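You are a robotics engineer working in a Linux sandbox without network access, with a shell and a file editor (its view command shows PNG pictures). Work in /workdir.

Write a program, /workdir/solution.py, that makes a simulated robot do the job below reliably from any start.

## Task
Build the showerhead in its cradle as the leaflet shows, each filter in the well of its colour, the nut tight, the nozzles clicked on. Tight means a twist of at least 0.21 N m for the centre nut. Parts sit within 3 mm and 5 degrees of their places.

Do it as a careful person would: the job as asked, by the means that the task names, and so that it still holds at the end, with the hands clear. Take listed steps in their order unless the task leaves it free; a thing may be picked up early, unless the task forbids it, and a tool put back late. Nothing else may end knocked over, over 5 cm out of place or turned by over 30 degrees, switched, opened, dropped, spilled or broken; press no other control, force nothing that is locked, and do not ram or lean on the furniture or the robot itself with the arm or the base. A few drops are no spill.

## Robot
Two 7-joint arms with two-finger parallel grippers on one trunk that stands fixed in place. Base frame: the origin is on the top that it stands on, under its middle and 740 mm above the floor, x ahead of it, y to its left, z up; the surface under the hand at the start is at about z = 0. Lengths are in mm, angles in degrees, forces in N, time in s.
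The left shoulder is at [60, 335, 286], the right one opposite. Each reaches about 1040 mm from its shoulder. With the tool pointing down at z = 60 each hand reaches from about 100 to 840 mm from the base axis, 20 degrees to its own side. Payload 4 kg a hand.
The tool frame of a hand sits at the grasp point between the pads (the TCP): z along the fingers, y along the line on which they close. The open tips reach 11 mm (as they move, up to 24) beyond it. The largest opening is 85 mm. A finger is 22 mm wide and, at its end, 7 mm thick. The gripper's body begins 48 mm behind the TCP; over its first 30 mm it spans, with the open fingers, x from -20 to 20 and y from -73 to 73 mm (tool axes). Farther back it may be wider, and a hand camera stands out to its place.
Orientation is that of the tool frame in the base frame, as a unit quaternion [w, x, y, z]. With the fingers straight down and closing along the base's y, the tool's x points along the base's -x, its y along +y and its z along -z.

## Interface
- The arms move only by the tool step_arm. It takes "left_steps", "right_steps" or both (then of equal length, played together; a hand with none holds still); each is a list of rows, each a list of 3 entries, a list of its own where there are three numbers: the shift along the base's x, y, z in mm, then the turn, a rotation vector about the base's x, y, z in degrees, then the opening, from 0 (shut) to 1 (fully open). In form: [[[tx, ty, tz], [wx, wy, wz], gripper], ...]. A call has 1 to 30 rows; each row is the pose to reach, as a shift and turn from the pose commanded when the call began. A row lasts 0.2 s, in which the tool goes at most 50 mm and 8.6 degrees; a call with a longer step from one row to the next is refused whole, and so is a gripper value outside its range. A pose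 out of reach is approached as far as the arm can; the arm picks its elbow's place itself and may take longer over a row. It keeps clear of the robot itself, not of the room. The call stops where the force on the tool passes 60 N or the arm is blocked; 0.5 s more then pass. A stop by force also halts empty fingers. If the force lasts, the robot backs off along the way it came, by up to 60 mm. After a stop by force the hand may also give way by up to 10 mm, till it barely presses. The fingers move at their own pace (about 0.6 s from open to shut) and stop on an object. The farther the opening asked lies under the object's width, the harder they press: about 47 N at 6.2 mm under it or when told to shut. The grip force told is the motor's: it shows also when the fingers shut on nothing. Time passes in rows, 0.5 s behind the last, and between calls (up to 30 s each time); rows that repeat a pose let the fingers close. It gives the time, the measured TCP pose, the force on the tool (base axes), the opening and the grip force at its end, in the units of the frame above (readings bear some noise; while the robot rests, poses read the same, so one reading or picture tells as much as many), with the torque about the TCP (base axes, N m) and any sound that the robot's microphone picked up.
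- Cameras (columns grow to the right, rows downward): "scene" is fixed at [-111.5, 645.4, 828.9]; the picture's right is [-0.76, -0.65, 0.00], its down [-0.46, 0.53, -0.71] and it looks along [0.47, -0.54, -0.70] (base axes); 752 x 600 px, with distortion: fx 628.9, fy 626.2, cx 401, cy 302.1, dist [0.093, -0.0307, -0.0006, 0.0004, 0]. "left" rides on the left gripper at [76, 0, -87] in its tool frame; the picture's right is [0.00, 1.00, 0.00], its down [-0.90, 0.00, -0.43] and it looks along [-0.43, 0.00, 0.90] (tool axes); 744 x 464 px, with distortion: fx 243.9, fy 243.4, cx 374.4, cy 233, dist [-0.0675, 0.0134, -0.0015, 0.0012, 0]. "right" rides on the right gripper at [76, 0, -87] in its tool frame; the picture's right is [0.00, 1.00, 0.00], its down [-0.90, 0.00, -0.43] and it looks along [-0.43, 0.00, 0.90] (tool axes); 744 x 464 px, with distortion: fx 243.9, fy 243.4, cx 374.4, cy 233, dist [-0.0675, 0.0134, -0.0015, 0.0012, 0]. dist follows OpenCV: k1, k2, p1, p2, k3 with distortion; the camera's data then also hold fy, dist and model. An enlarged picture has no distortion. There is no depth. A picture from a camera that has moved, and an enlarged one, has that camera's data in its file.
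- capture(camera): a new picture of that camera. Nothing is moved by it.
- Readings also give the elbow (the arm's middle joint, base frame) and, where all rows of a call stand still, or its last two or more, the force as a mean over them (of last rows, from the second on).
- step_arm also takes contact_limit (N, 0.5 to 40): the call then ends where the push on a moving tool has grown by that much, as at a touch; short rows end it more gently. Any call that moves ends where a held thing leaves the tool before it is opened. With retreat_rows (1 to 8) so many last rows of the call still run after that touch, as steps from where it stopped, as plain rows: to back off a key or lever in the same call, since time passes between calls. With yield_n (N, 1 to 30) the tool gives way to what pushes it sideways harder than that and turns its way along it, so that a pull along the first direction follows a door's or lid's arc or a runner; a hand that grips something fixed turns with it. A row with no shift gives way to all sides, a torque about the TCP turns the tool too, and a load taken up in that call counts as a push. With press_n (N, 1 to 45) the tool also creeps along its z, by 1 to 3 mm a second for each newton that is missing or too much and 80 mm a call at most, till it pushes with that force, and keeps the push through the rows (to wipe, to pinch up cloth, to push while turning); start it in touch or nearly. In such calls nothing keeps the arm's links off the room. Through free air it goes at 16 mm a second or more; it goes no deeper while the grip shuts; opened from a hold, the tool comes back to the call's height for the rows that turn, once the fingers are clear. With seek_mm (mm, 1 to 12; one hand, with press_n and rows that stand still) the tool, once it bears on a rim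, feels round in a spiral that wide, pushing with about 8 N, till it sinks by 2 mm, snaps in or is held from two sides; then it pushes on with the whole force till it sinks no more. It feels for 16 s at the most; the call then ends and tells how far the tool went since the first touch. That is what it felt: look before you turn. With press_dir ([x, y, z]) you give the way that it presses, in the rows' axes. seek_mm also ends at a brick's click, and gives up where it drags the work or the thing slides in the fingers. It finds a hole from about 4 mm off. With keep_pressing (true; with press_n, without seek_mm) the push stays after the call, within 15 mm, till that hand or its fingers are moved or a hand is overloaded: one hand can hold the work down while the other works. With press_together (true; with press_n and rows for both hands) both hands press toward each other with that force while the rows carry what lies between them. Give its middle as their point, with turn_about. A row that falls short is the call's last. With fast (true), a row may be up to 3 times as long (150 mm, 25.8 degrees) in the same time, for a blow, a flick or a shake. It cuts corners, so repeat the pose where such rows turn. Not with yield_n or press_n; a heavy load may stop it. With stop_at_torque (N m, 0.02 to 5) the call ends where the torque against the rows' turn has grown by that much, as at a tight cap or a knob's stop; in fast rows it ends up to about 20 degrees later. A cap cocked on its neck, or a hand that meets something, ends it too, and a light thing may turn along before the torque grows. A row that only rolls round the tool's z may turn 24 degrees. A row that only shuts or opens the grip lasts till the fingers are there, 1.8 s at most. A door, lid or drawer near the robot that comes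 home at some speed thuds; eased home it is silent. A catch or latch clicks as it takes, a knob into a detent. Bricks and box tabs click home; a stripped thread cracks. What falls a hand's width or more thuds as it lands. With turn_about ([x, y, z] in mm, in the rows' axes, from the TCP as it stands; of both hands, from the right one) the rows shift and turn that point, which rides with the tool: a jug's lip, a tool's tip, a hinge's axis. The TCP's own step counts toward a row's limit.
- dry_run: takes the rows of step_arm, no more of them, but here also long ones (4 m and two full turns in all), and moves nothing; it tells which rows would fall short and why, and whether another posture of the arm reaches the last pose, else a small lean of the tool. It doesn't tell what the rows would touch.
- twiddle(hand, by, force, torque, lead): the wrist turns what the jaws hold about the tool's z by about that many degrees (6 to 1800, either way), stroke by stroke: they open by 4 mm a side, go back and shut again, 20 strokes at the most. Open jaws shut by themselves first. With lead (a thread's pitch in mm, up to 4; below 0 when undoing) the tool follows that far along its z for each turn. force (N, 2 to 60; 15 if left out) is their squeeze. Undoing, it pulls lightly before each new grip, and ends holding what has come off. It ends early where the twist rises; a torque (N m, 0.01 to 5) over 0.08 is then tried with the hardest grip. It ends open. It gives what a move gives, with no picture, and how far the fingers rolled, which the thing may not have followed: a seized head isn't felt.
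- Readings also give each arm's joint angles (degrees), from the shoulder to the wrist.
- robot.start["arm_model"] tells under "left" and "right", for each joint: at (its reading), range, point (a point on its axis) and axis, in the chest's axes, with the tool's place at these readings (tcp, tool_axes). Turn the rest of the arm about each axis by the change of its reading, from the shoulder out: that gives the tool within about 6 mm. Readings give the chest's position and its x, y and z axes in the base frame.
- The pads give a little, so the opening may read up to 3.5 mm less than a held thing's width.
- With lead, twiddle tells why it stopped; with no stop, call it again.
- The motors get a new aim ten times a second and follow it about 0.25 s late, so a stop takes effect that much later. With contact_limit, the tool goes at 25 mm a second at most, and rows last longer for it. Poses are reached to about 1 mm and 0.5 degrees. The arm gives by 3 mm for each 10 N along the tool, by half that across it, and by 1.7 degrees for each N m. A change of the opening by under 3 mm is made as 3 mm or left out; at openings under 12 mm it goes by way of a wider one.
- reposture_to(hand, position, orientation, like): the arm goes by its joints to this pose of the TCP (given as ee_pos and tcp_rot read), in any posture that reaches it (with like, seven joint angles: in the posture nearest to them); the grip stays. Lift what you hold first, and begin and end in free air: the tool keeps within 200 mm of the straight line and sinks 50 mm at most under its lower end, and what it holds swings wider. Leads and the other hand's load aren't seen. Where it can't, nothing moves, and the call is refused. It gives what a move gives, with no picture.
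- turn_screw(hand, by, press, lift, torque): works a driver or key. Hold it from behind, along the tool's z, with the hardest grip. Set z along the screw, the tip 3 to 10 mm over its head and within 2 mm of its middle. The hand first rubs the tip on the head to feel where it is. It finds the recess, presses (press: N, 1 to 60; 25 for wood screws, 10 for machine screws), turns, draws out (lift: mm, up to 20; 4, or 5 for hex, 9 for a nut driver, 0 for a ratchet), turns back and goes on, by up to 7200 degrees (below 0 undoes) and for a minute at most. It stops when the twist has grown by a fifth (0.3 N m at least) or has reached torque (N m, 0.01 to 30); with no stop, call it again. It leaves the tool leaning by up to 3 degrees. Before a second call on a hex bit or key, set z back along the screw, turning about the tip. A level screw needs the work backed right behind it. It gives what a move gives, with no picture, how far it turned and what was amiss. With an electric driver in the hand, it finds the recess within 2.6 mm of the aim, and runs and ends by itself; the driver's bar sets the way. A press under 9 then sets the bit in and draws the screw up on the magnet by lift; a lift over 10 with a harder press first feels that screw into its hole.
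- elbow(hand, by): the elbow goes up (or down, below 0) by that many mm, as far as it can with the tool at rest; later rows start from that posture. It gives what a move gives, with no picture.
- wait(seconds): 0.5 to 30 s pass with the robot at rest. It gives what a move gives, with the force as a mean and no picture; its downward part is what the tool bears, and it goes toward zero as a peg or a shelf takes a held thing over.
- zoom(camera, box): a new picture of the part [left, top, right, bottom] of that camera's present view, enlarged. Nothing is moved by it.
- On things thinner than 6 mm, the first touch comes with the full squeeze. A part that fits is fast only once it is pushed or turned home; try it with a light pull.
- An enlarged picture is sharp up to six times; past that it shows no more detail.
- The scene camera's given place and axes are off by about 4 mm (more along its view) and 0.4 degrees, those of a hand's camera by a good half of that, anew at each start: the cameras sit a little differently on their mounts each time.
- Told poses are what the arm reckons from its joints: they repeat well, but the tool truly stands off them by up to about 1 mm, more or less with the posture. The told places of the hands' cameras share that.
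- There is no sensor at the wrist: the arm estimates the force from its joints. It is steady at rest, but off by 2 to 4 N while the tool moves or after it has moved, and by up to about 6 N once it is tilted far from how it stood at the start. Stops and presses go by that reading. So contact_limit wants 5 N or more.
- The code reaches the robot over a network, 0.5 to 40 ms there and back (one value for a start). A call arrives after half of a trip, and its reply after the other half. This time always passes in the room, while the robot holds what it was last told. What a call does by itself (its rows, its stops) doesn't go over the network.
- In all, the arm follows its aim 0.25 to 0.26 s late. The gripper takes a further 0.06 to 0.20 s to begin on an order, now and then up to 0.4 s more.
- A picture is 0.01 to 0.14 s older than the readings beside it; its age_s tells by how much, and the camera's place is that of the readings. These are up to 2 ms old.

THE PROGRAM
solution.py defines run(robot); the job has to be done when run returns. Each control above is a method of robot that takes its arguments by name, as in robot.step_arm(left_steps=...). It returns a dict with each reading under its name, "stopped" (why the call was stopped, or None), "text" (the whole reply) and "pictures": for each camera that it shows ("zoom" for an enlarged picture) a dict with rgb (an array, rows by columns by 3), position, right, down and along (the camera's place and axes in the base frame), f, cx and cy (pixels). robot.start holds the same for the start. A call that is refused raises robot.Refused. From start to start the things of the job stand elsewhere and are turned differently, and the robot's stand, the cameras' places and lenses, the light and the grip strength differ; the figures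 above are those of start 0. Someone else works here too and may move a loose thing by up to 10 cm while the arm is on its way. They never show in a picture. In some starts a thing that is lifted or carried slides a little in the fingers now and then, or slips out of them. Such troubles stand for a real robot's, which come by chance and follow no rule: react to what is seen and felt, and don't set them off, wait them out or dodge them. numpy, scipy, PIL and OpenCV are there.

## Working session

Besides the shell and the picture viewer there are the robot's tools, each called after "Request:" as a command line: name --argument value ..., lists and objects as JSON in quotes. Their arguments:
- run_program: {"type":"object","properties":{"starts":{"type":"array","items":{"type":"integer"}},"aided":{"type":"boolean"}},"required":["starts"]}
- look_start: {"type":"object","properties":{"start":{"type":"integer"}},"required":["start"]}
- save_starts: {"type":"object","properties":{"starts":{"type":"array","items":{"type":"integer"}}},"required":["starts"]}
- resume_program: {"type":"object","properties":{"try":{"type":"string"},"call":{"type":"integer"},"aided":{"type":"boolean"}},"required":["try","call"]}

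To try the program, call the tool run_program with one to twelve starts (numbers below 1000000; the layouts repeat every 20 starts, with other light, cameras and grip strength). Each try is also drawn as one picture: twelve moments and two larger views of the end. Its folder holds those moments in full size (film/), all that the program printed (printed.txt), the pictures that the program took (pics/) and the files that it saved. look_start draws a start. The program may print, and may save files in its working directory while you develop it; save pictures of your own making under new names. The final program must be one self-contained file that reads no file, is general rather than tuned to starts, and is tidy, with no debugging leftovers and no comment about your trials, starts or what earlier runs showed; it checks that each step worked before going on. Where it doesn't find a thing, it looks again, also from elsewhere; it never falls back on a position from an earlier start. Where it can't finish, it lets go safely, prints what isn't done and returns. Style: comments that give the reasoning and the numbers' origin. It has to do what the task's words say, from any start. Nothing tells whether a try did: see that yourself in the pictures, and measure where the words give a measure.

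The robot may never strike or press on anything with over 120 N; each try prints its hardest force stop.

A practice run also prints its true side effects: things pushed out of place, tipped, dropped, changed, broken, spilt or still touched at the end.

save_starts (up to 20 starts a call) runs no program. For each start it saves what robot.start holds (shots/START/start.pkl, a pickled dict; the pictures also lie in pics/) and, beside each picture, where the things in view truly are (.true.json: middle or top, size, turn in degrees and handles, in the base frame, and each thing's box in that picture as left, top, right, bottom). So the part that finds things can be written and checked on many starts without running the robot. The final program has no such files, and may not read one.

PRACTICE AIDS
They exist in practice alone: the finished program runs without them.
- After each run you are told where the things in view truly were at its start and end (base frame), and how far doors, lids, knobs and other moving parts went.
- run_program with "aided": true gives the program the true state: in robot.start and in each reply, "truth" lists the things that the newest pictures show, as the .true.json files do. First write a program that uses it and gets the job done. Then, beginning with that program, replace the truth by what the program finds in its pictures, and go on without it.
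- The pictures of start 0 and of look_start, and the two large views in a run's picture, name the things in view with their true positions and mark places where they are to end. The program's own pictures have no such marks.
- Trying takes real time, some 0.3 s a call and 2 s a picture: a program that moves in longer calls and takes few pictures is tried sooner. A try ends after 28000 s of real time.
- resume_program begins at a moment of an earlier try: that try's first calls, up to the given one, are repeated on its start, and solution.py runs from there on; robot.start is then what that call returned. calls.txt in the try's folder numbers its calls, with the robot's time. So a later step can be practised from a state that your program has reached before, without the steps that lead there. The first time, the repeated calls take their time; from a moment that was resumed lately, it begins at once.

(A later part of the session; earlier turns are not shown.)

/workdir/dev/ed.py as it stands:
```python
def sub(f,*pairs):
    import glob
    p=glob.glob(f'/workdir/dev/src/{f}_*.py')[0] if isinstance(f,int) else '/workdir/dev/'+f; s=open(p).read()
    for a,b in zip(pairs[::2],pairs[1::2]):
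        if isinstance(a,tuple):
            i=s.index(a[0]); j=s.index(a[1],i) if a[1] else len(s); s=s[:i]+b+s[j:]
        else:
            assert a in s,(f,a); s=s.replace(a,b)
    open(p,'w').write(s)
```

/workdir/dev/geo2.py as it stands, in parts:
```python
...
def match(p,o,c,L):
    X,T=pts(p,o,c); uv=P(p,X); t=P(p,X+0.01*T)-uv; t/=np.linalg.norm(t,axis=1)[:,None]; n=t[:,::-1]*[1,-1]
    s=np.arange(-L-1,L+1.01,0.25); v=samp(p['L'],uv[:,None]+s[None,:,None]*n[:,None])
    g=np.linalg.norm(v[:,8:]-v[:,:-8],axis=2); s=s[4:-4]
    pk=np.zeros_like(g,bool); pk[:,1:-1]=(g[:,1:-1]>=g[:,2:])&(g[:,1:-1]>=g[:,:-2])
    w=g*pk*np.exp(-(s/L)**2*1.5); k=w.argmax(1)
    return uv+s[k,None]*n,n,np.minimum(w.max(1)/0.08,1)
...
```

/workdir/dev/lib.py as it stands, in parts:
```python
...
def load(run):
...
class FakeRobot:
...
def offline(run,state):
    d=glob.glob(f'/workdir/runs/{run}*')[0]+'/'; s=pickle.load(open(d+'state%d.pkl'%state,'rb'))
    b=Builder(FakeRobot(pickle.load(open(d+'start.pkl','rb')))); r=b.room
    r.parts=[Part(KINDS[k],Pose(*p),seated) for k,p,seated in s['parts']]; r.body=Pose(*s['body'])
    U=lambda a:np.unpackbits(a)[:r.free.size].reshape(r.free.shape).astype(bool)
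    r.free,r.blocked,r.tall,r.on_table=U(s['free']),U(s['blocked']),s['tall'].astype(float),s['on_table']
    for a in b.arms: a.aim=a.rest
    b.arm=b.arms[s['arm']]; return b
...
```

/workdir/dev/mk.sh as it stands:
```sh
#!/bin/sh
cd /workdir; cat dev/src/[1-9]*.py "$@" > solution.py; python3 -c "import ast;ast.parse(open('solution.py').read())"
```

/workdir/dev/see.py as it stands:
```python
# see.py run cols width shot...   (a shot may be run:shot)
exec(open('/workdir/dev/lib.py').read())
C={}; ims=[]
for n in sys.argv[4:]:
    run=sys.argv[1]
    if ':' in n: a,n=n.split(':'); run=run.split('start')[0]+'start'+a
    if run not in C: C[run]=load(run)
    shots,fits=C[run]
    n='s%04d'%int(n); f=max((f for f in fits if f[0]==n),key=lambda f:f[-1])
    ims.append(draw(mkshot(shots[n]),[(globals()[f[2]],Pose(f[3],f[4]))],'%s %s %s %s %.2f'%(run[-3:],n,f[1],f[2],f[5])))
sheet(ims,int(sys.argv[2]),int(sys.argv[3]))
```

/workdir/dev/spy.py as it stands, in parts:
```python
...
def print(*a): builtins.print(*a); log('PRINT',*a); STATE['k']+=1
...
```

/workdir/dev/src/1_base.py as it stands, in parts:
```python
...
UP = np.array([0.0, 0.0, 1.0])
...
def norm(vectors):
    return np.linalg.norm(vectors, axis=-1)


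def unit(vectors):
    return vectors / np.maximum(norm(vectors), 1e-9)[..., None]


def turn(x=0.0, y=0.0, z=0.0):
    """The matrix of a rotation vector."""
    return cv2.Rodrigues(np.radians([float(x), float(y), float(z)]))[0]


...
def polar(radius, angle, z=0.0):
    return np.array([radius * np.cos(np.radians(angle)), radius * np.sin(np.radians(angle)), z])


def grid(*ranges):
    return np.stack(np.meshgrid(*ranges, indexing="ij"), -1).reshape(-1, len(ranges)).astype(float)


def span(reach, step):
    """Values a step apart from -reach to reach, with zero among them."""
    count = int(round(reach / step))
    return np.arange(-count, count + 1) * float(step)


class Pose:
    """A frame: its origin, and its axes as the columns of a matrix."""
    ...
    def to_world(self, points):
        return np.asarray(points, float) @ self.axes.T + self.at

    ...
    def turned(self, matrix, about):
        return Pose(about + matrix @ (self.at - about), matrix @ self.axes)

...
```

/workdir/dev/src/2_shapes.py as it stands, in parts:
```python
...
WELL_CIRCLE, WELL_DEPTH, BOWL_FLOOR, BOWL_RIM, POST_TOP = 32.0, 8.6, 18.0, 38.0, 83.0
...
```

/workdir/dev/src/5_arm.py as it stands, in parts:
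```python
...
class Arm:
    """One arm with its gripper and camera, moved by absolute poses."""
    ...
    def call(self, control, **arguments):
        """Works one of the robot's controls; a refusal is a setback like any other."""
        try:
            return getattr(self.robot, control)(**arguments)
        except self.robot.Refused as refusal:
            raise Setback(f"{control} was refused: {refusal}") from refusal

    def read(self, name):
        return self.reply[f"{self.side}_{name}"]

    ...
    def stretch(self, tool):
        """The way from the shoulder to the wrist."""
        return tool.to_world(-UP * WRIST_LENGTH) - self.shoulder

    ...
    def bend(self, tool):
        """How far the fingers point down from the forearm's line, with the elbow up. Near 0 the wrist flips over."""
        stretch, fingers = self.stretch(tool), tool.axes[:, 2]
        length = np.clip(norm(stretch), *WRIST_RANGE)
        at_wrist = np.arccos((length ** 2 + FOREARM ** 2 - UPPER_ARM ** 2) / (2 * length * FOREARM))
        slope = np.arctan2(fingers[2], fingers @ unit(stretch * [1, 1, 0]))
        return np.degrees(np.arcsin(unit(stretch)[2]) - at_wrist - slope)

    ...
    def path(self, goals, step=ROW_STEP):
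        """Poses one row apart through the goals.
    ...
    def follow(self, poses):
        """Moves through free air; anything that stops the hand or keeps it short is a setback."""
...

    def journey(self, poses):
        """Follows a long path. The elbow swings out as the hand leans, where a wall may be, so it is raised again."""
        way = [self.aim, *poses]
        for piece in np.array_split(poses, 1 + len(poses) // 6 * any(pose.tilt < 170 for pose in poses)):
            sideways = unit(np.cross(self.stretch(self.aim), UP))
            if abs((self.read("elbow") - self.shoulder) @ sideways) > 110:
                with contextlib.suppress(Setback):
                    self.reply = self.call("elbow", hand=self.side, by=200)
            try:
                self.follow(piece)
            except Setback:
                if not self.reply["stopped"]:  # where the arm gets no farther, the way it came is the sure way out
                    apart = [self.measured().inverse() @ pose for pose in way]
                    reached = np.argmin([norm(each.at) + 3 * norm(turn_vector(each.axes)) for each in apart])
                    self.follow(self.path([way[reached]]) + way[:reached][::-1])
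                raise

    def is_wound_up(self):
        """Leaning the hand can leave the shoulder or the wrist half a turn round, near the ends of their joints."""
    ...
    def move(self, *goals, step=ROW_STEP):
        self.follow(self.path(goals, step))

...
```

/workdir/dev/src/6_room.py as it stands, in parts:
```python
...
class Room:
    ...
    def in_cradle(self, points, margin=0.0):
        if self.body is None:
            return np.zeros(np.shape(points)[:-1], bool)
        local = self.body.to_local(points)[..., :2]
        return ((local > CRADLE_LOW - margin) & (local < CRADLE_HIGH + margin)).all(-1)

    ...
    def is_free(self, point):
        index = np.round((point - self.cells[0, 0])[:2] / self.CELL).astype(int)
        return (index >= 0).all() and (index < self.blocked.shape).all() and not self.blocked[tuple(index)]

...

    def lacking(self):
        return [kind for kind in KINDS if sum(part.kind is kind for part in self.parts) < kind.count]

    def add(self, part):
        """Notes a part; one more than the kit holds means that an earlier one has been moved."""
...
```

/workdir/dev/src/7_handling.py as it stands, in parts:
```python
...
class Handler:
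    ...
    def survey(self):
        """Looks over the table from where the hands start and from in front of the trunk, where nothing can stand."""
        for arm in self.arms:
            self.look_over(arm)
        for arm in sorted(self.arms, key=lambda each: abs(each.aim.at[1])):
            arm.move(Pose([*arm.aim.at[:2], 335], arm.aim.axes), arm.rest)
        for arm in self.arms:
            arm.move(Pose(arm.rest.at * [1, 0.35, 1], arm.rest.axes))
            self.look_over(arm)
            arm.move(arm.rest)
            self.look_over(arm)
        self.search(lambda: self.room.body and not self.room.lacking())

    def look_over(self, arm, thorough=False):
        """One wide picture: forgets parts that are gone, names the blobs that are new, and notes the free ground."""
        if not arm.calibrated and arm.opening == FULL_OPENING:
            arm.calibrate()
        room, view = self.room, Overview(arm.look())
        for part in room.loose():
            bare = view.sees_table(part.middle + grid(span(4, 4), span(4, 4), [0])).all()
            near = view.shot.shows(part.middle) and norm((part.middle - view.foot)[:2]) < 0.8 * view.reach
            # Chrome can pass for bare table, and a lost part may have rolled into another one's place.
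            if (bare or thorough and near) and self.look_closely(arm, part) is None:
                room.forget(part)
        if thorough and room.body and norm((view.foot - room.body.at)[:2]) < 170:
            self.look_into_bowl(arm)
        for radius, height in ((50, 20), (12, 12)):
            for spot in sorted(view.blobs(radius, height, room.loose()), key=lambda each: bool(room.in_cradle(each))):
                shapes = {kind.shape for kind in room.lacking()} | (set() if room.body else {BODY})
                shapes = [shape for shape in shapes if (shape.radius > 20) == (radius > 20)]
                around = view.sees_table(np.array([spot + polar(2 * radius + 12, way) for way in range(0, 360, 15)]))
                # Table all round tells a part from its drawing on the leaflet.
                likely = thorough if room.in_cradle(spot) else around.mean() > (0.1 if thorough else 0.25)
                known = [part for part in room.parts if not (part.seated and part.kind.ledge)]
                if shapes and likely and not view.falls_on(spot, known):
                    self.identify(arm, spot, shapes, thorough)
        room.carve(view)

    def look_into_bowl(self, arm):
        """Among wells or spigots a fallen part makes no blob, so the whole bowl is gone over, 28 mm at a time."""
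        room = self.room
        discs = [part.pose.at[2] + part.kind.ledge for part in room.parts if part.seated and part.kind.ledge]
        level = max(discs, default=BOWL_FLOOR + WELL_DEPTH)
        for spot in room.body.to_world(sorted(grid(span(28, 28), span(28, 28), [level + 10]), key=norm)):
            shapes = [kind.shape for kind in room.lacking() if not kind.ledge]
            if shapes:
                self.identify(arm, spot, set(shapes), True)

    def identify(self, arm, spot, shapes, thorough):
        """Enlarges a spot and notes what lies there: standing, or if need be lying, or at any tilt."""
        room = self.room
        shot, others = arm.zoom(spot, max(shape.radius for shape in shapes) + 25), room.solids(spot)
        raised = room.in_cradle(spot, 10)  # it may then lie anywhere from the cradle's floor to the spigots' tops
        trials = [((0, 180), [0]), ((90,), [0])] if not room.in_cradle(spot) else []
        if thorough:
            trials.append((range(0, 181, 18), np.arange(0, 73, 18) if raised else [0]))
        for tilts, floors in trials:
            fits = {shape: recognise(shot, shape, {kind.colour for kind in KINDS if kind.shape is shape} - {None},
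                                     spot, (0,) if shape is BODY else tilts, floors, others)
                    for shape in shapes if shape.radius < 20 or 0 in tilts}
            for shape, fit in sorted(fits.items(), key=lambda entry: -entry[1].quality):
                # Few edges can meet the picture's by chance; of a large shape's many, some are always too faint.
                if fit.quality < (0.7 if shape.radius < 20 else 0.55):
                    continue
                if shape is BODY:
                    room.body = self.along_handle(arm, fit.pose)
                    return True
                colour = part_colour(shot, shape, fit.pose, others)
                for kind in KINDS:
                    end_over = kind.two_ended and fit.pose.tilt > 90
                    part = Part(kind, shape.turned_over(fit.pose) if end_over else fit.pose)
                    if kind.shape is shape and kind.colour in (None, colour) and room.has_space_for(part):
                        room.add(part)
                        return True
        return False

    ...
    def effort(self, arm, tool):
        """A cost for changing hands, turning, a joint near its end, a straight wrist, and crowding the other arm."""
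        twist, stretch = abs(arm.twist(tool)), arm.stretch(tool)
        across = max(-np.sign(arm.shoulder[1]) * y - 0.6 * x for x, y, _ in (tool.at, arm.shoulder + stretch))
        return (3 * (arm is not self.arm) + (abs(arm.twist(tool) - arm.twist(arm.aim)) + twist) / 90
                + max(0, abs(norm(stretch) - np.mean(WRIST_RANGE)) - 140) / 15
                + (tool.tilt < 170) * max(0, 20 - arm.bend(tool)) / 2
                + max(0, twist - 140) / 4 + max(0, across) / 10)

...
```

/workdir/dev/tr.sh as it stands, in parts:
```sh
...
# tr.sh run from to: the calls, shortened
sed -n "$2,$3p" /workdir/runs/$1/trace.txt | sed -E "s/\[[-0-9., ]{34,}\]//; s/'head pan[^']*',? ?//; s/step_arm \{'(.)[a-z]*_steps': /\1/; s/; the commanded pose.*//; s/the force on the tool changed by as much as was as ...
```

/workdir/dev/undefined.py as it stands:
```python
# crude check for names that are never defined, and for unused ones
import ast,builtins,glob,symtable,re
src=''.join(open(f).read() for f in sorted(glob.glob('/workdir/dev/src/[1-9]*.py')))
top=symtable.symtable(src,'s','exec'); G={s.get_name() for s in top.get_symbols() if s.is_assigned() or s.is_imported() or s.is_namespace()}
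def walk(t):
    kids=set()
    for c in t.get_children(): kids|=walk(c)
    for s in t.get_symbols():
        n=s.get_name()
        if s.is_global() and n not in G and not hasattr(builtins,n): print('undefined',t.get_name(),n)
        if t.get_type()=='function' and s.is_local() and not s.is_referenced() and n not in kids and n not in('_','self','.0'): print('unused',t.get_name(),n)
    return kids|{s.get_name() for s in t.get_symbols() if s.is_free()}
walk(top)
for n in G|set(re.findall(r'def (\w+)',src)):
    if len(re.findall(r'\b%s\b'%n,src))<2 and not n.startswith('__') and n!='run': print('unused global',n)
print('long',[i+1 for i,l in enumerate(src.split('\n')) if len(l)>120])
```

```bash
cd /workdir/dev && awk '$1>=56&&$1<=70' ../runs/032_start346/log.txt | cut -c1-130 | grep -v "colour\|look_closely" | head -12; python3 see.py 032_start346 3 500 58 60 86
cat > elb.py <<'EOF'
exec(open('/workdir/dev/lib.py').read())
import re,os
R=[]
for d in sorted(glob.glob('/workdir/runs/0'+sys.argv[1]+'*')):
    s=pickle.load(open(d+'/start.pkl','rb')); rb=FakeRobot(s); A={k:Arm(rb,k) for k in('left','right')}
    chest=Pose(s['chest position'],np.transpose(s['chest axes']))
    for l in open(d+'/trace.txt'):
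        m=re.match(r"(\d+) step_arm \{'(left|right)_steps'.*-> [0-9.]+ (\[[^]]*\]) \[[^]]*\] [-0-9.]+ [-0-9.]+ (\[[^]]*\])",l)
        if not m: continue
        a=A[m[2]]; M=s['arm_model'][m[2]]; q=np.array(eval(m[4]))-M['at']; T=Pose()
        for i in range(7):
            if i==3: el=chest.to_world(T.to_world(M['point'][3]))
            T=T@Pose().turned(turn(*np.array(M['axis'][i])*q[i]),np.array(M['point'][i]))
        tool=chest@T@Pose(M['tcp'],np.transpose(M['tool_axes']))
        if tool.tilt<100: tool=chest@T@Pose(M['tcp'],np.array(M['tool_axes']))
        side=unit(np.cross(a.stretch(tool),UP)); off=(el-a.shoulder)@side*-np.sign(a.shoulder[1])
        R.append((off,a.bend(tool),norm(a.stretch(tool)),180-tool.tilt,norm((el-a.shoulder)[:2]),eval(m[4])[6],tool.axes[:,2]@side*-np.sign(a.shoulder[1]),os.path.basename(d),int(m[1])))
X=np.array([r[:7] for r in R]); print(len(X),'vertical: offset pct',np.percentile(X[X[:,3]<10,0],[0,1,50,99,100]).round())
L=X[X[:,3]>=10]
for lo,hi in((-90,0),(0,15),(15,30),(30,45),(45,60),(60,80),(80,180)):
    Y=L[(L[:,1]>=lo)&(L[:,1]<hi)]
    if len(Y): print('bend',lo,hi,'n',len(Y),'|offset| pct',np.percentile(abs(Y[:,0]),[50,90,100]).round(),'share>220 %.2f'%(abs(Y[:,0])>220).mean())
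seen=set()
for r in sorted(R,key=lambda r:-r[0]):
    if r[7] not in seen and len(seen)<12: seen.add(r[7]); print(np.round(r[:6]),round(r[6],2),r[7:])
EOF
python3 elb.py 3
```

```text
56 72s   chose a place to look from left cost 0.1 pinch 0 tilt 0 head -45 open 85 [268. 130. 190.] failed 0 (0.0s)
56 72s look_over left
58 72s  fit s0058 identify SEAL [296.  101.5   0. ] tilt 0.0 yaw 0.0 q 0.00  (0.1s)
58 72s  fit s0058 identify SEAL [283.9 101.6  11. ] tilt 90.0 yaw 0.0 q 0.00  (0.3s)
58 72s  fit s0058 identify SEAL [296.  101.5   0. ] tilt 0.0 yaw 0.0 q 0.00  (1.9s)
58 72s look_over left 
67 72s  fit s0067 identify SEAL [272.2 -44.5  36. ] tilt 0.0 yaw 0.0 q 0.00  (3.8s)
68 72s  fit s0068 identify SEAL [245.5 -44.4  36. ] tilt 0.0 yaw 0.0 q 0.00  (4.6s)
69 72s  fit s0069 identify SEAL [272.1 -71.1  36. ] tilt 0.0 yaw 0.0 q 0.00  (3.1s)
70 72s  fit s0070 identify SEAL [272.3 -17.8  36. ] tilt 0.0 yaw 0.0 q 0.00  (5.4s)
13088 vertical: offset pct [-277. -153.   25.  165.  271.]
bend -90 0 n 126 |offset| pct [ 95. 189. 310.] share>220 0.06
bend 0 15 n 131 |offset| pct [ 64. 158. 208.] share>220 0.00
bend 15 30 n 361 |offset| pct [ 48. 136. 293.] share>220 0.01
bend 30 45 n 742 |offset| pct [ 53. 124. 256.] share>220 0.01
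bend 45 60 n 600 |offset| pct [ 54. 124. 257.] share>220 0.00
bend 60 80 n 529 |offset| pct [ 60. 122. 235.] share>220 0.00
bend 80 180 n 203 |offset| pct [ 62. 104. 289.] share>220 0.00
[310. -46. 235.  45. 414.  72.] 0.12 ('031_start325', 362)
[271.  80. 408.   0. 275. -45.] 0.0 ('032_start358', 453)
[268.  80. 407.   0. 270. -43.] 0.0 ('030_start306', 645)
[257.  80. 407.   0. 258. 141.] -0.0 ('030_start260', 162)
[257.  59. 306.  12. 261. -90.] 0.11 ('031_start320', 517)
[257.  47. 447.  15. 391. -55.] 0.0 ('031_start322', 520)
[252.  80. 407.   0. 253. -38.] 0.0 ('031_start327', 224)
[245.  39. 337.  35. 354.  87.] -0.47 ('031_start283', 87)
[232.  23. 357.  27. 307.  56.] -0.42 ('030_start283', 377)
[232.  81. 408.   0. 232. -32.] -0.0 ('032_start328', 569)
[218.  80. 407.   0. 219. -28.] 0.0 ('030_start304', 191)
[216.  74. 340.   0. 228. -23.] -0.0 ('032_start283', 1025)
```

View /tmp/m.png

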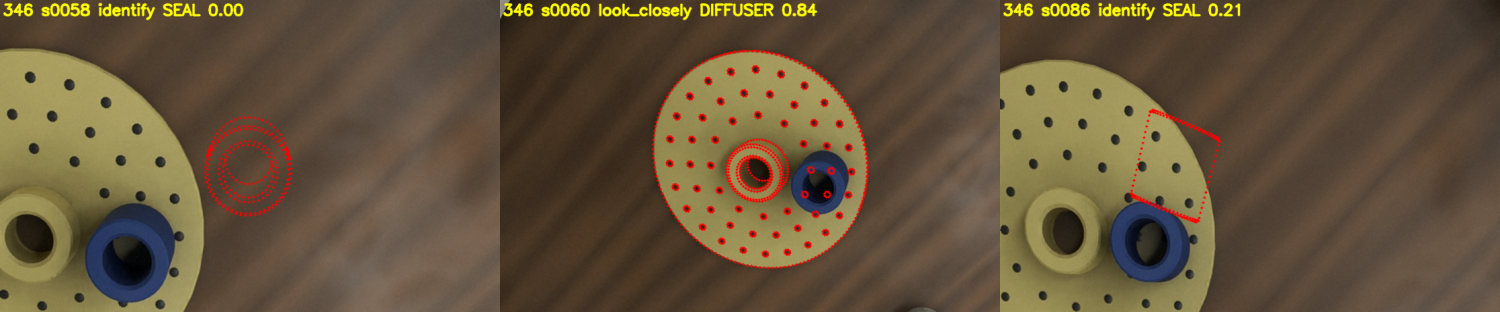

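```bash
cd /workdir/dev && for x in 032_start358:453 030_start306:645 031_start327:224 030_start260:162; do r=${x%:*}; n=${x#*:}; echo $x; sed -n "$((n-3)),$((n+5))p" ../runs/$r/trace.txt | grep -v "zoom\|dry_run\|capture" | sed -E "s/step_arm \{'(.)[a-z]*_steps': /\1/; s/-> [0-9.]+ (\[[^]]*\]) \[[^]]*\] [0-9.]+ [0-9.]+/\1/" | cut -c1-150; done; cat >> elb.py <<'EOF'
import collections
V=[r for r in R if r[3]<10 and r[0]>170]; print(len(V),collections.Counter(int(r[2])//20*20 for r in V))
V=[r for r in R if r[3]<10 and r[0]<-170]; print(len(V),collections.Counter(int(r[2])//20*20 for r in V))
EOF
python3 elb.py 3 | tail -2; grep -c elbow ../runs/032*/log.txt | cut -d: -f2 | tr '\n' ' '
```

```text
032_start358:453
450 l(4, [0.8, -0.7, 39.2], [0.0, -0.0, -7.0], 27.6)} [272.2, 187.0, 140.1] [78.4, 11.6, 52.6, 135.5, -15.4, 38.2, -101.9] []
453 l(13, [-18.7, 199.1, 190.1], [0.1, -0.0, -87.4], 27.6)} [253.8, 385.8, 330.1] [83.7, -42.3, 43.8, 115.7, 28.1, 96.7, -45.0] []
455 r(18, [-140.8, 584.9, -257.9], [-0.0, -0.0, 45.0], 38.0)} [115.5, 199.3, 72.2] [73.5, 45.9, -17.8, 86.1, 16.6, 50.4, -51.9] []
457 r(2, [-1.5, -0.8, -17.1], [-0.0, -0.0, 0.0], 38.0)} [114.1, 198.1, 54.4] [73.9, 47.3, -17.2, 87.1, 17.0, 48.1, -52.4] []
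458 r(6, [-0.1, 0.1, -27.9], [-0.0, -0.0, 0.0], 38.0), 'contact_limit': 10} [113.9, 198.2, 27.2] [74.5, 49.9, -16.3, 87.8, 17.7, 44.7, -53.0] []
030_start306:645
642 l(4, [0.6, 0.2, 39.0], [0.0, 0.0, -7.0], 27.6)} [239.9, -66.7, 140.9] [93.4, 32.3, 41.3, 104.0, -26.0, 53.5, -69.1] []
645 l(14, [18.3, 451.2, 189.7], [0.0, 0.0, -28.3], 27.6)} [257.6, 384.9, 329.8] [83.0, -41.3, 44.8, 115.5, 28.0, 95.7, -43.3] []
647 r(18, [172.7, 147.7, -258.1], [-0.0, -0.0, 14.9], 38.0)} [431.5, -236.7, 71.6] [20.6, 30.8, 9.3, 117.4, -9.2, 32.3, 10.5] []
649 r(2, [0.4, 0.4, -16.8], [-0.0, 0.1, -0.1], 38.0)} [431.5, -236.6, 55.1] [20.0, 32.9, 8.5, 118.1, -9.8, 29.5, 11.0] []
650 r(6, [0.1, 0.0, -28.0], [-0.1, 0.0, -0.1], 38.0), 'contact_limit': 10} [431.7, -236.7, 27.4] [19.4, 36.9, 7.6, 118.6, -10.5, 25.3, 11.4] []
031_start327:224
221 l(4, [0.1, 0.1, 45.0], [0.0, 0.0, 0.0], 31.1)} [295.4, 125.5, 116.8] [78.8, 23.3, 49.8, 128.4, -28.8, 39.5, -57.4] []
224 l(10, [-42.5, 259.3, 213.4], [0.2, -0.1, -48.8], 31.1)} [253.7, 385.0, 329.7] [77.1, -38.4, 44.3, 115.9, 25.9, 93.2, -38.0] []
226 r(20, [-231.1, 556.5, -234.4], [0.0, -0.1, 135.0], 44.0)} [27.8, 172.2, 95.2] [74.7, 43.8, -31.5, 90.9, 26.7, 53.0, 19.6] []
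228 r(2, [1.6, 1.4, -17.5], [0.0, -0.0, 0.0], 44.0)} [29.1, 173.2, 77.6] [75.0, 45.4, -30.6, 91.6, 27.7, 50.8, 19.0] []
229 r(6, [0.1, 0.2, -27.9], [0.0, -0.0, 0.0], 44.0), 'contact_limit': 10} [29.5, 173.8, 49.6] [75.8, 47.9, -29.1, 92.6, 29.2, 47.3, 17.8] []
030_start260:162
162 l(15, [-106.9, 496.8, 140.0], [0.0, 0.0, 45.0], 85.0)} [254.6, 386.2, 329.6] [-96.5, 39.4, -130.7, 113.5, -151.2, -93.8, 140.8] []
164 r(5, [46.1, 62.5, -76.5], [3.8, -12.8, 33.2], 42.0)} [300.5, -323.3, 253.5] [-27.7, -13.4, -13.2, 129.4, -15.5, 55.7, 55.7] []
165 r(5, [46.1, 62.5, -76.5], [10.3, -8.6, 33.1], 42.0)} [346.3, -260.4, 176.8] [-20.8, 6.8, -7.5, 136.0, -41.1, 40.1, 112.5] []
166 r(4, [36.9, 49.9, -61.1], [10.5, -1.9, 26.6], 42.0)} [383.4, -210.6, 116.3] [-24.5, 31.9, -17.3, 124.8, -42.8, 42.1, 138.9] []
167 r(4, [27.7, 37.5, -54.8], [7.7, 1.7, 19.9], 42.0)} [410.9, -173.7, 60.8] [-18.6, 50.1, -18.8, 107.6, -32.6, 51.3, 143.4] []
88 Counter({400: 34, 360: 17, 500: 15, 340: 8, 320: 8, 440: 4, 420: 1, 380: 1})
57 Counter({480: 17, 440: 13, 360: 13, 460: 6, 400: 3, 380: 3, 420: 1, 320: 1})
15 16 8 4 11 14 10 0 7 7 3 9 
```

```bash
cd /workdir/dev && sed -i 's/key=lambda r:-r\[0\]/key=lambda r:r[0]/' elb.py && python3 elb.py 3 | sed -n 9,20p; cat > /tmp/t5.py <<'EOF'
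exec(open('/workdir/dev/lib.py').read())
import re,os
# nearest non-free ground round each shoulder, by direction, per layout
seen=set()
for d in sorted(glob.glob('/workdir/runs/03*')):
    n=int(d.split('start')[1])%20
    if n in seen: continue
    seen.add(n); st=sorted(int(re.findall(r'state(\d+)',f)[0]) for f in glob.glob(d+'/state*'))[0]
    b=offline(os.path.basename(d),st); out=[]
    for a in b.arms:
        s=np.sign(a.shoulder[1])
        out.append([next((r for r in range(200,500,10) if not b.room.is_free(a.shoulder*[1,1,0]+polar(r,s*w))),500) for w in (0,20,40,60,80,100)])
    print(n,out)
EOF
python3 /tmp/t5.py | sort -n
```

```text
[-289.   93.  370.   32.  298.  -58.] 0.44 ('031_start327', 330)
[-277.   78.  451.    0.  314.   20.] 0.0 ('032_start349', 25)
[-277.   78.  451.    0.  314.   20.] 0.0 ('031_start283', 25)
[-277.   78.  451.    0.  312.   20.] -0.0 ('030_start272', 35)
[-276.   78.  452.    0.  314.   20.] -0.0 ('030_start283', 25)
[-276.   78.  452.    0.  313.   20.] 0.0 ('032_start283', 25)
[-276.   78.  451.    0.  313.   19.] 0.0 ('031_start330', 32)
[-275.   78.  451.    0.  310.   19.] 0.0 ('032_start321', 31)
[-275.   78.  453.    1.  310.   18.] 0.01 ('031_start321', 31)
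[-275.   78.  452.    0.  309.   18.] 0.0 ('030_start301', 32)
[-267.   45.  479.    1.  401. -121.] 0.01 ('030_start313', 389)
[-256.   38.  255.   36.  265.  -33.] 0.59 ('030_start294', 356)
0 [[500, 500, 500, 500, 500, 500], [500, 500, 500, 500, 490, 480]]
1 [[420, 440, 500, 500, 500, 500], [500, 500, 500, 500, 500, 500]]
2 [[480, 500, 500, 500, 500, 500], [500, 500, 500, 370, 450, 500]]
3 [[500, 500, 500, 500, 500, 500], [500, 500, 500, 500, 500, 500]]
4 [[480, 490, 500, 500, 500, 500], [500, 500, 500, 430, 400, 500]]
5 [[500, 500, 500, 500, 500, 500], [500, 500, 500, 430, 400, 500]]
6 [[420, 450, 500, 500, 500, 330], [500, 500, 500, 500, 500, 500]]
7 [[500, 500, 500, 500, 500, 500], [500, 400, 360, 270, 360, 270]]
8 [[480, 470, 500, 500, 480, 480], [500, 500, 500, 340, 430, 500]]
9 [[440, 460, 500, 480, 430, 420], [500, 500, 500, 480, 450, 500]]
10 [[410, 450, 500, 500, 480, 470], [500, 500, 500, 350, 440, 500]]
11 [[500, 500, 500, 500, 500, 330], [500, 500, 500, 500, 500, 480]]
12 [[500, 500, 500, 500, 500, 280], [500, 500, 500, 500, 500, 500]]
13 [[490, 500, 500, 490, 430, 430], [500, 500, 500, 480, 450, 500]]
14 [[500, 500, 500, 500, 500, 460], [500, 500, 500, 340, 410, 500]]
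15 [[500, 500, 500, 500, 500, 500], [500, 400, 260, 380, 330, 240]]
16 [[470, 500, 500, 500, 500, 500], [500, 500, 500, 340, 430, 500]]
17 [[500, 500, 500, 500, 500, 270], [500, 500, 500, 500, 500, 500]]
18 [[440, 450, 500, 500, 500, 470], [500, 500, 500, 300, 350, 500]]
```

```bash
cd /workdir/dev && for x in 032_start349:25 032_start321:31 032_start327:30; do r=${x%:*}; n=${x#*:}; echo $x; sed -n "1,$((n+4))p" ../runs/$r/trace.txt | grep -v "zoom\|dry_run\|capture" | sed -E "s/step_arm \{'(.)[a-z]*_steps': /\1/; s/-> [0-9.]+ (\[[^]]*\]) \[[^]]*\] [0-9.]+ [0-9.]+/\1/" | cut -c1-150; done; grep -h " elbow " ../runs/032*/trace.txt | head -3 | cut -c1-100; python3 - <<'EOF'
import glob,re,numpy as np
D=[]
for f in glob.glob('/workdir/runs/032*/trace.txt'):
    t=0
    for l in open(f):
        m=re.match(r"\d+ (\w+) .*?-> ([0-9.]+) ",l)
        if m:
            if m[1]=='elbow': D.append(float(m[2])-t)
            t=float(m[2])
print(np.percentile(D,[0,50,90]))
EOF
```

```text
032_start349:25
21 r(13, [-54.3, -148.4, -17.2], [0.0, 0.0, -90.0], 85.0)} [311.5, -236.8, 332.2] [15.6, -5.3, -4.1, 106.8, -0.3, 78.5, 70.4] []
22 r(12, [-54.4, -148.3, -2.4], [0.0, 0.0, -90.0], 85.0)} [256.6, -385.1, 329.7] [-7.6, -15.0, 6.3, 114.7, 1.3, 80.0, 13.3] []
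23 l(14, [-100.2, 45.2, 72.7], [-0.1, 0.0, 86.4], 85.0)} [359.2, 334.7, 332.5] [-66.1, 0.6, -64.3, 101.6, 0.6, 78.0, 95.2] []
24 l(13, [-108.4, 49.1, -2.6], [-0.1, 0.1, 93.6], 85.0)} [250.7, 384.6, 329.5] [-91.0, -26.6, -42.0, 114.1, -17.8, 86.4, 53.3] []
25 l(7, [0.1, -249.8, 0.1], [0.0, 0.1, -0.0], 85.0)} [250.4, 134.5, 330.0] [-72.8, -47.0, -53.6, 105.5, -37.2, 103.6, 19.9] []
29 l(7, [0.2, 249.7, 0.0], [-0.0, -0.0, 0.0], 85.0)} [251.1, 384.9, 329.5] [-79.0, -22.1, -38.3, 114.0, -13.7, 83.9, 44.4] []
032_start321:31
17 l(14, [-87.7, 117.9, 54.5], [0.0, -0.0, 86.4], 85.0)} [349.4, 258.0, 332.7] [-4.7, -0.8, -17.9, 102.6, -0.4, 78.2, 80.3] []
18 l(13, [-94.8, 127.8, -2.6], [0.0, -0.0, 93.6], 85.0)} [255.0, 385.2, 330.3] [-24.5, -14.7, -5.6, 114.3, -1.7, 80.4, 19.5] []
19 r(13, [-103.0, -56.7, 56.0], [0.0, 0.0, -82.5], 85.0)} [373.2, -317.6, 333.1] [-53.7, 3.8, -58.4, 99.8, 3.3, 78.1, 91.8] []
20 r(13, [-121.6, -67.0, -2.8], [0.0, 0.0, -97.4], 85.0)} [252.0, -385.0, 330.1] [-79.8, -22.5, -38.9, 113.8, -13.9, 84.0, 44.4] []
21 l(7, [0.1, -250.6, -0.1], [0.1, 0.0, 0.0], 85.0)} [255.4, 134.8, 329.6] [-15.0, -5.3, -53.5, 105.1, -4.2, 78.2, -37.7] []
29 l(7, [0.0, 250.8, 0.1], [-0.1, -0.0, -0.0], 85.0)} [255.3, 386.3, 330.3] [-23.3, -14.6, -4.9, 114.2, -1.3, 80.4, 18.7] []
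31 r(7, [0.0, 250.1, -0.0], [0.1, 0.0, 0.1], 85.0)} [251.5, -134.2, 329.7] [-72.1, -46.0, -54.5, 105.4, -36.7, 102.6, 18.6] []
33 r(7, [0.1, -250.1, 0.1], [0.1, 0.0, -0.0], 85.0)} [251.8, -384.6, 330.4] [-77.8, -21.7, -38.1, 113.8, -13.3, 83.9, 43.3] []
032_start327:30
18 r(13, [-58.6, -199.3, 27.5], [0.0, 0.0, -90.0], 85.0)} [317.6, -184.9, 332.7] [42.5, -2.2, 13.0, 103.9, 0.3, 78.1, 60.4] []
19 r(12, [-58.5, -199.2, -2.6], [-0.1, 0.1, -90.0], 85.0)} [259.1, -383.7, 330.0] [19.7, -16.9, 24.6, 114.7, 6.9, 80.9, 2.7] []
20 l(14, [-86.7, -110.3, 72.4], [0.1, 0.0, -86.4], 85.0)} [347.1, 504.3, 332.2] [-17.4, 3.3, 15.1, 98.5, -0.9, 78.0, -60.7] []
21 l(13, [-93.9, -119.4, -2.5], [0.1, 0.1, -93.6], 85.0)} [253.3, 385.3, 330.1] [-3.7, -15.6, 9.0, 114.9, 2.3, 80.4, 12.2] []
22 l(7, [0.0, -250.4, -0.0], [0.0, 0.0, 0.1], 85.0)} [253.3, 135.0, 330.1] [9.6, -4.4, -32.0, 105.7, -2.4, 77.9, -41.1] []
31 l(7, [0.0, 250.4, -0.0], [0.0, 0.0, -0.0], 85.0)} [254.5, 384.5, 329.8] [-4.2, -15.4, 8.3, 114.9, 2.2, 80.2, 11.8] []
33 r(7, [0.0, 249.4, 0.0], [-0.1, -0.0, 0.1], 85.0)} [259.8, -134.9, 329.7] [32.9, -3.5, -10.3, 105.7, -0.7, 77.9, -43.1] []
40 elbow {'hand': 'left', 'by': 200} -> 49.0 [252.1, 383.3, 329.9] [-1.1, -1.8, 0.6] 85.1 0.1 [-49.0
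45 elbow {'hand': 'left', 'by': 200} -> 57.3 [292.6, 28.2, 149.9] [-0.5, -0.4, 0.1] 85.1 0.1 [34.3, 
100 elbow {'hand': 'right', 'by': 200} -> 142.7 [318.5, 156.3, 70.6] [0.1, 1.0, -1.0] 40.5 0.1 [34.6
[1.2  2.1  3.37]
```

```bash
cd /workdir/dev && cat >> elb.py <<'EOF'
for r in R:
    if (r[7]=='032_start327' and 104<r[8]<113) or (r[7]=='031_start327' and 417<r[8]<425): print(np.round(r[:6]),round(r[6],2),r[7:])
EOF
python3 elb.py 3*327 | tail -11
cat > /tmp/e.py <<'EOF'
exec(open('/workdir/dev/ed.py').read())
sub(5,
('''    def journey(self, poses):''','''            try:
                self.follow(piece)'''),
'''    def raise_elbow(self):
        """The elbow lags behind a sideways move and swings out as the hand leans, where a wall may be."""
        sideways = unit(np.cross(self.stretch(self.aim), UP))
        if abs((self.read("elbow") - self.shoulder) @ sideways) > 100:
            with contextlib.suppress(Setback):
                self.reply = self.call("elbow", hand=self.side, by=200)

    def journey(self, poses):
        """Follows a long path in pieces so short that the elbow cannot stray far within one."""
        way, length = [self.aim, *poses], 3 if any(pose.tilt < 170 for pose in poses) else 7
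        for piece in np.array_split(poses, (len(poses) + length - 1) // length):
            self.raise_elbow()
''',
'''                    self.follow(self.path([way[reached]]) + way[:reached][::-1])
                raise
''','''                    self.follow(self.path([way[reached]]) + way[:reached][::-1])
                raise
        self.raise_elbow()
''')
sub(7,
'''            arm.move(Pose([*arm.aim.at[:2], 335], arm.aim.axes), arm.rest)''','''            arm.journey(arm.path([Pose([*arm.aim.at[:2], 335], arm.aim.axes), arm.rest]))''',
'''            arm.move(Pose(arm.rest.at * [1, 0.35, 1], arm.rest.axes))
            self.look_over(arm)
            arm.move(arm.rest)
            self.look_over(arm)
''','''            for tool in (Pose(arm.rest.at * [1, 0.35, 1], arm.rest.axes), arm.rest):
                arm.journey(arm.path([tool]))
                self.look_over(arm)
''',
'''max(0, 20 - arm.bend(tool)) / 2''','''max(0, 25 - arm.bend(tool))''',
'''        if thorough and room.body and norm((view.foot - room.body.at)[:2]) < 170:
            self.look_into_bowl(arm)
''','''        for face in room.faces() if thorough else ():
            if norm((view.foot - face)[:2]) < 170:
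                self.go_over(arm, face)
''',
('''    def look_into_bowl''','''            shapes = [kind.shape for kind in room.lacking() if not kind.ledge]'''),
'''    def go_over(self, arm, face):
        """In the bowl or on a disc a fallen part makes no blob, so the whole face is gone over, 28 mm at a time."""
        room = self.room
        for spot in face + sorted(grid(span(28, 28), span(28, 28), [10]), key=norm):
''',
'''        raised = room.in_cradle(spot, 10)  # it may then lie anywhere from the cradle's floor to the spigots' tops
''','''        on_disc = any(norm((spot - face)[:2]) < 55 for face in room.faces())
        raised = room.in_cradle(spot, 10) or on_disc  # it may then lie at any height up to the spigots' tops
''')
sub(6,
'''    def lacking(self):''','''    def faces(self):
        """The middles of the wide faces that a small part may come to rest on: the bowl's top layer, loose discs."""
        discs = [(part.seated, part.pose.to_world(UP * part.kind.ledge)) for part in self.parts if part.kind.ledge]
        layers = [self.body.to_world(UP * (BOWL_FLOOR + WELL_DEPTH))] if self.body else []
        layers += [face for seated, face in discs if seated]
        return sorted(layers, key=lambda face: face[2])[-1:] + [face for seated, face in discs if not seated]

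    def lacking(self):''')
EOF
python3 /tmp/e.py; ./mk.sh; awk 'length>120 {print FILENAME": "FNR}' src/*.py; python3 undefined.py | grep -v unused; grep -n -A26 "def go_over" src/7_handling.py | head -24
```

```text
1 Counter({400: 1})
0 Counter()
[ 37.  22. 354.  14. 244.  43.] 0.24 ('031_start327', 419)
[139.  27. 370.  14. 284.  79.] -0.23 ('031_start327', 420)
[194.  39. 403.  35. 350. 100.] -0.5 ('031_start327', 422)
[195.  36. 401.  33. 350.  98.] -0.49 ('031_start327', 424)
[  53.   23.  357.   45.  320. -174.] 0.68 ('032_start327', 105)
[ -25.    4.  289.   27.  191. -176.] 0.4 ('032_start327', 108)
[ 134.    4.  285.   23.  214. -147.] -0.28 ('032_start327', 109)
[187.  34. 357.  45. 316. -67.] -0.68 ('032_start327', 111)
[181.  41. 366.  45. 301. -67.] -0.67 ('032_start327', 112)
long []
208:    def go_over(self, arm, face):
209-        """In the bowl or on a disc a fallen part makes no blob, so the whole face is gone over, 28 mm at a time."""
210-        room = self.room
211-        for spot in face + sorted(grid(span(28, 28), span(28, 28), [10]), key=norm):
212-            shapes = [kind.shape for kind in room.lacking() if not kind.ledge]
213-            if shapes:
214-                self.identify(arm, spot, set(shapes), True)
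215-
216-    def identify(self, arm, spot, shapes, thorough):
217-        """Enlarges a spot and notes what lies there: standing, or if need be lying, or at any tilt."""
218-        room = self.room
219-        shot, others = arm.zoom(spot, max(shape.radius for shape in shapes) + 25), room.solids(spot)
220-        on_disc = any(norm((spot - face)[:2]) < 55 for face in room.faces())
221-        raised = room.in_cradle(spot, 10) or on_disc  # it may then lie at any height up to the spigots' tops
222-        trials = [((0, 180), [0]), ((90,), [0])] if not room.in_cradle(spot) else []
223-        if thorough:
224-            trials.append((range(0, 181, 18), np.arange(0, 73, 18) if raised else [0]))
225-        for tilts, floors in trials:
226-            fits = {shape: recognise(shot, shape, {kind.colour for kind in KINDS if kind.shape is shape} - {None},
227-                                     spot, (0,) if shape is BODY else tilts, floors, others)
228-                    for shape in shapes if shape.radius < 20 or 0 in tilts}
229-            for shape, fit in sorted(fits.items(), key=lambda entry: -entry[1].quality):
230-                # Few edges can meet the picture's by chance; of a large shape's many, some are always too faint.
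231-                if fit.quality < (0.7 if shape.radius < 20 else 0.55):
```

```bash
cd /workdir/dev; ls; wc -l src/*; cat mk.sh; ls ../runs | tail -20
```

```text
base.py
drops.py
ed.py
elb.py
f.sh
geo1.py
geo2.py
geo3.py
geo4.py
geo5.py
lg.sh
lib.py
mk.sh
mont.py
noz.py
noz2.py
nut.py
post.py
proxy.py
resume.py
seal.py
seal2.py
see.py
spy.py
src
src_before_tidy
stats.py
t1.py
t2.py
t3.py
t4.py
t5.py
tcommon.py
tr.sh
undefined.py
   112 src/1_base.py
   144 src/2_shapes.py
   239 src/3_vision.py
   114 src/4_finding.py
   293 src/5_arm.py
   140 src/6_room.py
   482 src/7_handling.py
   349 src/8_build.py
  1873 total
#!/bin/sh
cd /workdir; cat dev/src/[1-9]*.py "$@" > solution.py; python3 -c "import ast;ast.parse(open('solution.py').read())"
031_start321
031_start322
031_start325
031_start327
031_start328
031_start330
031_start332
031_start335
032_start283
032_start291
032_start321
032_start325
032_start327
032_start328
032_start344
032_start346
032_start349
032_start353
032_start356
032_start358
```

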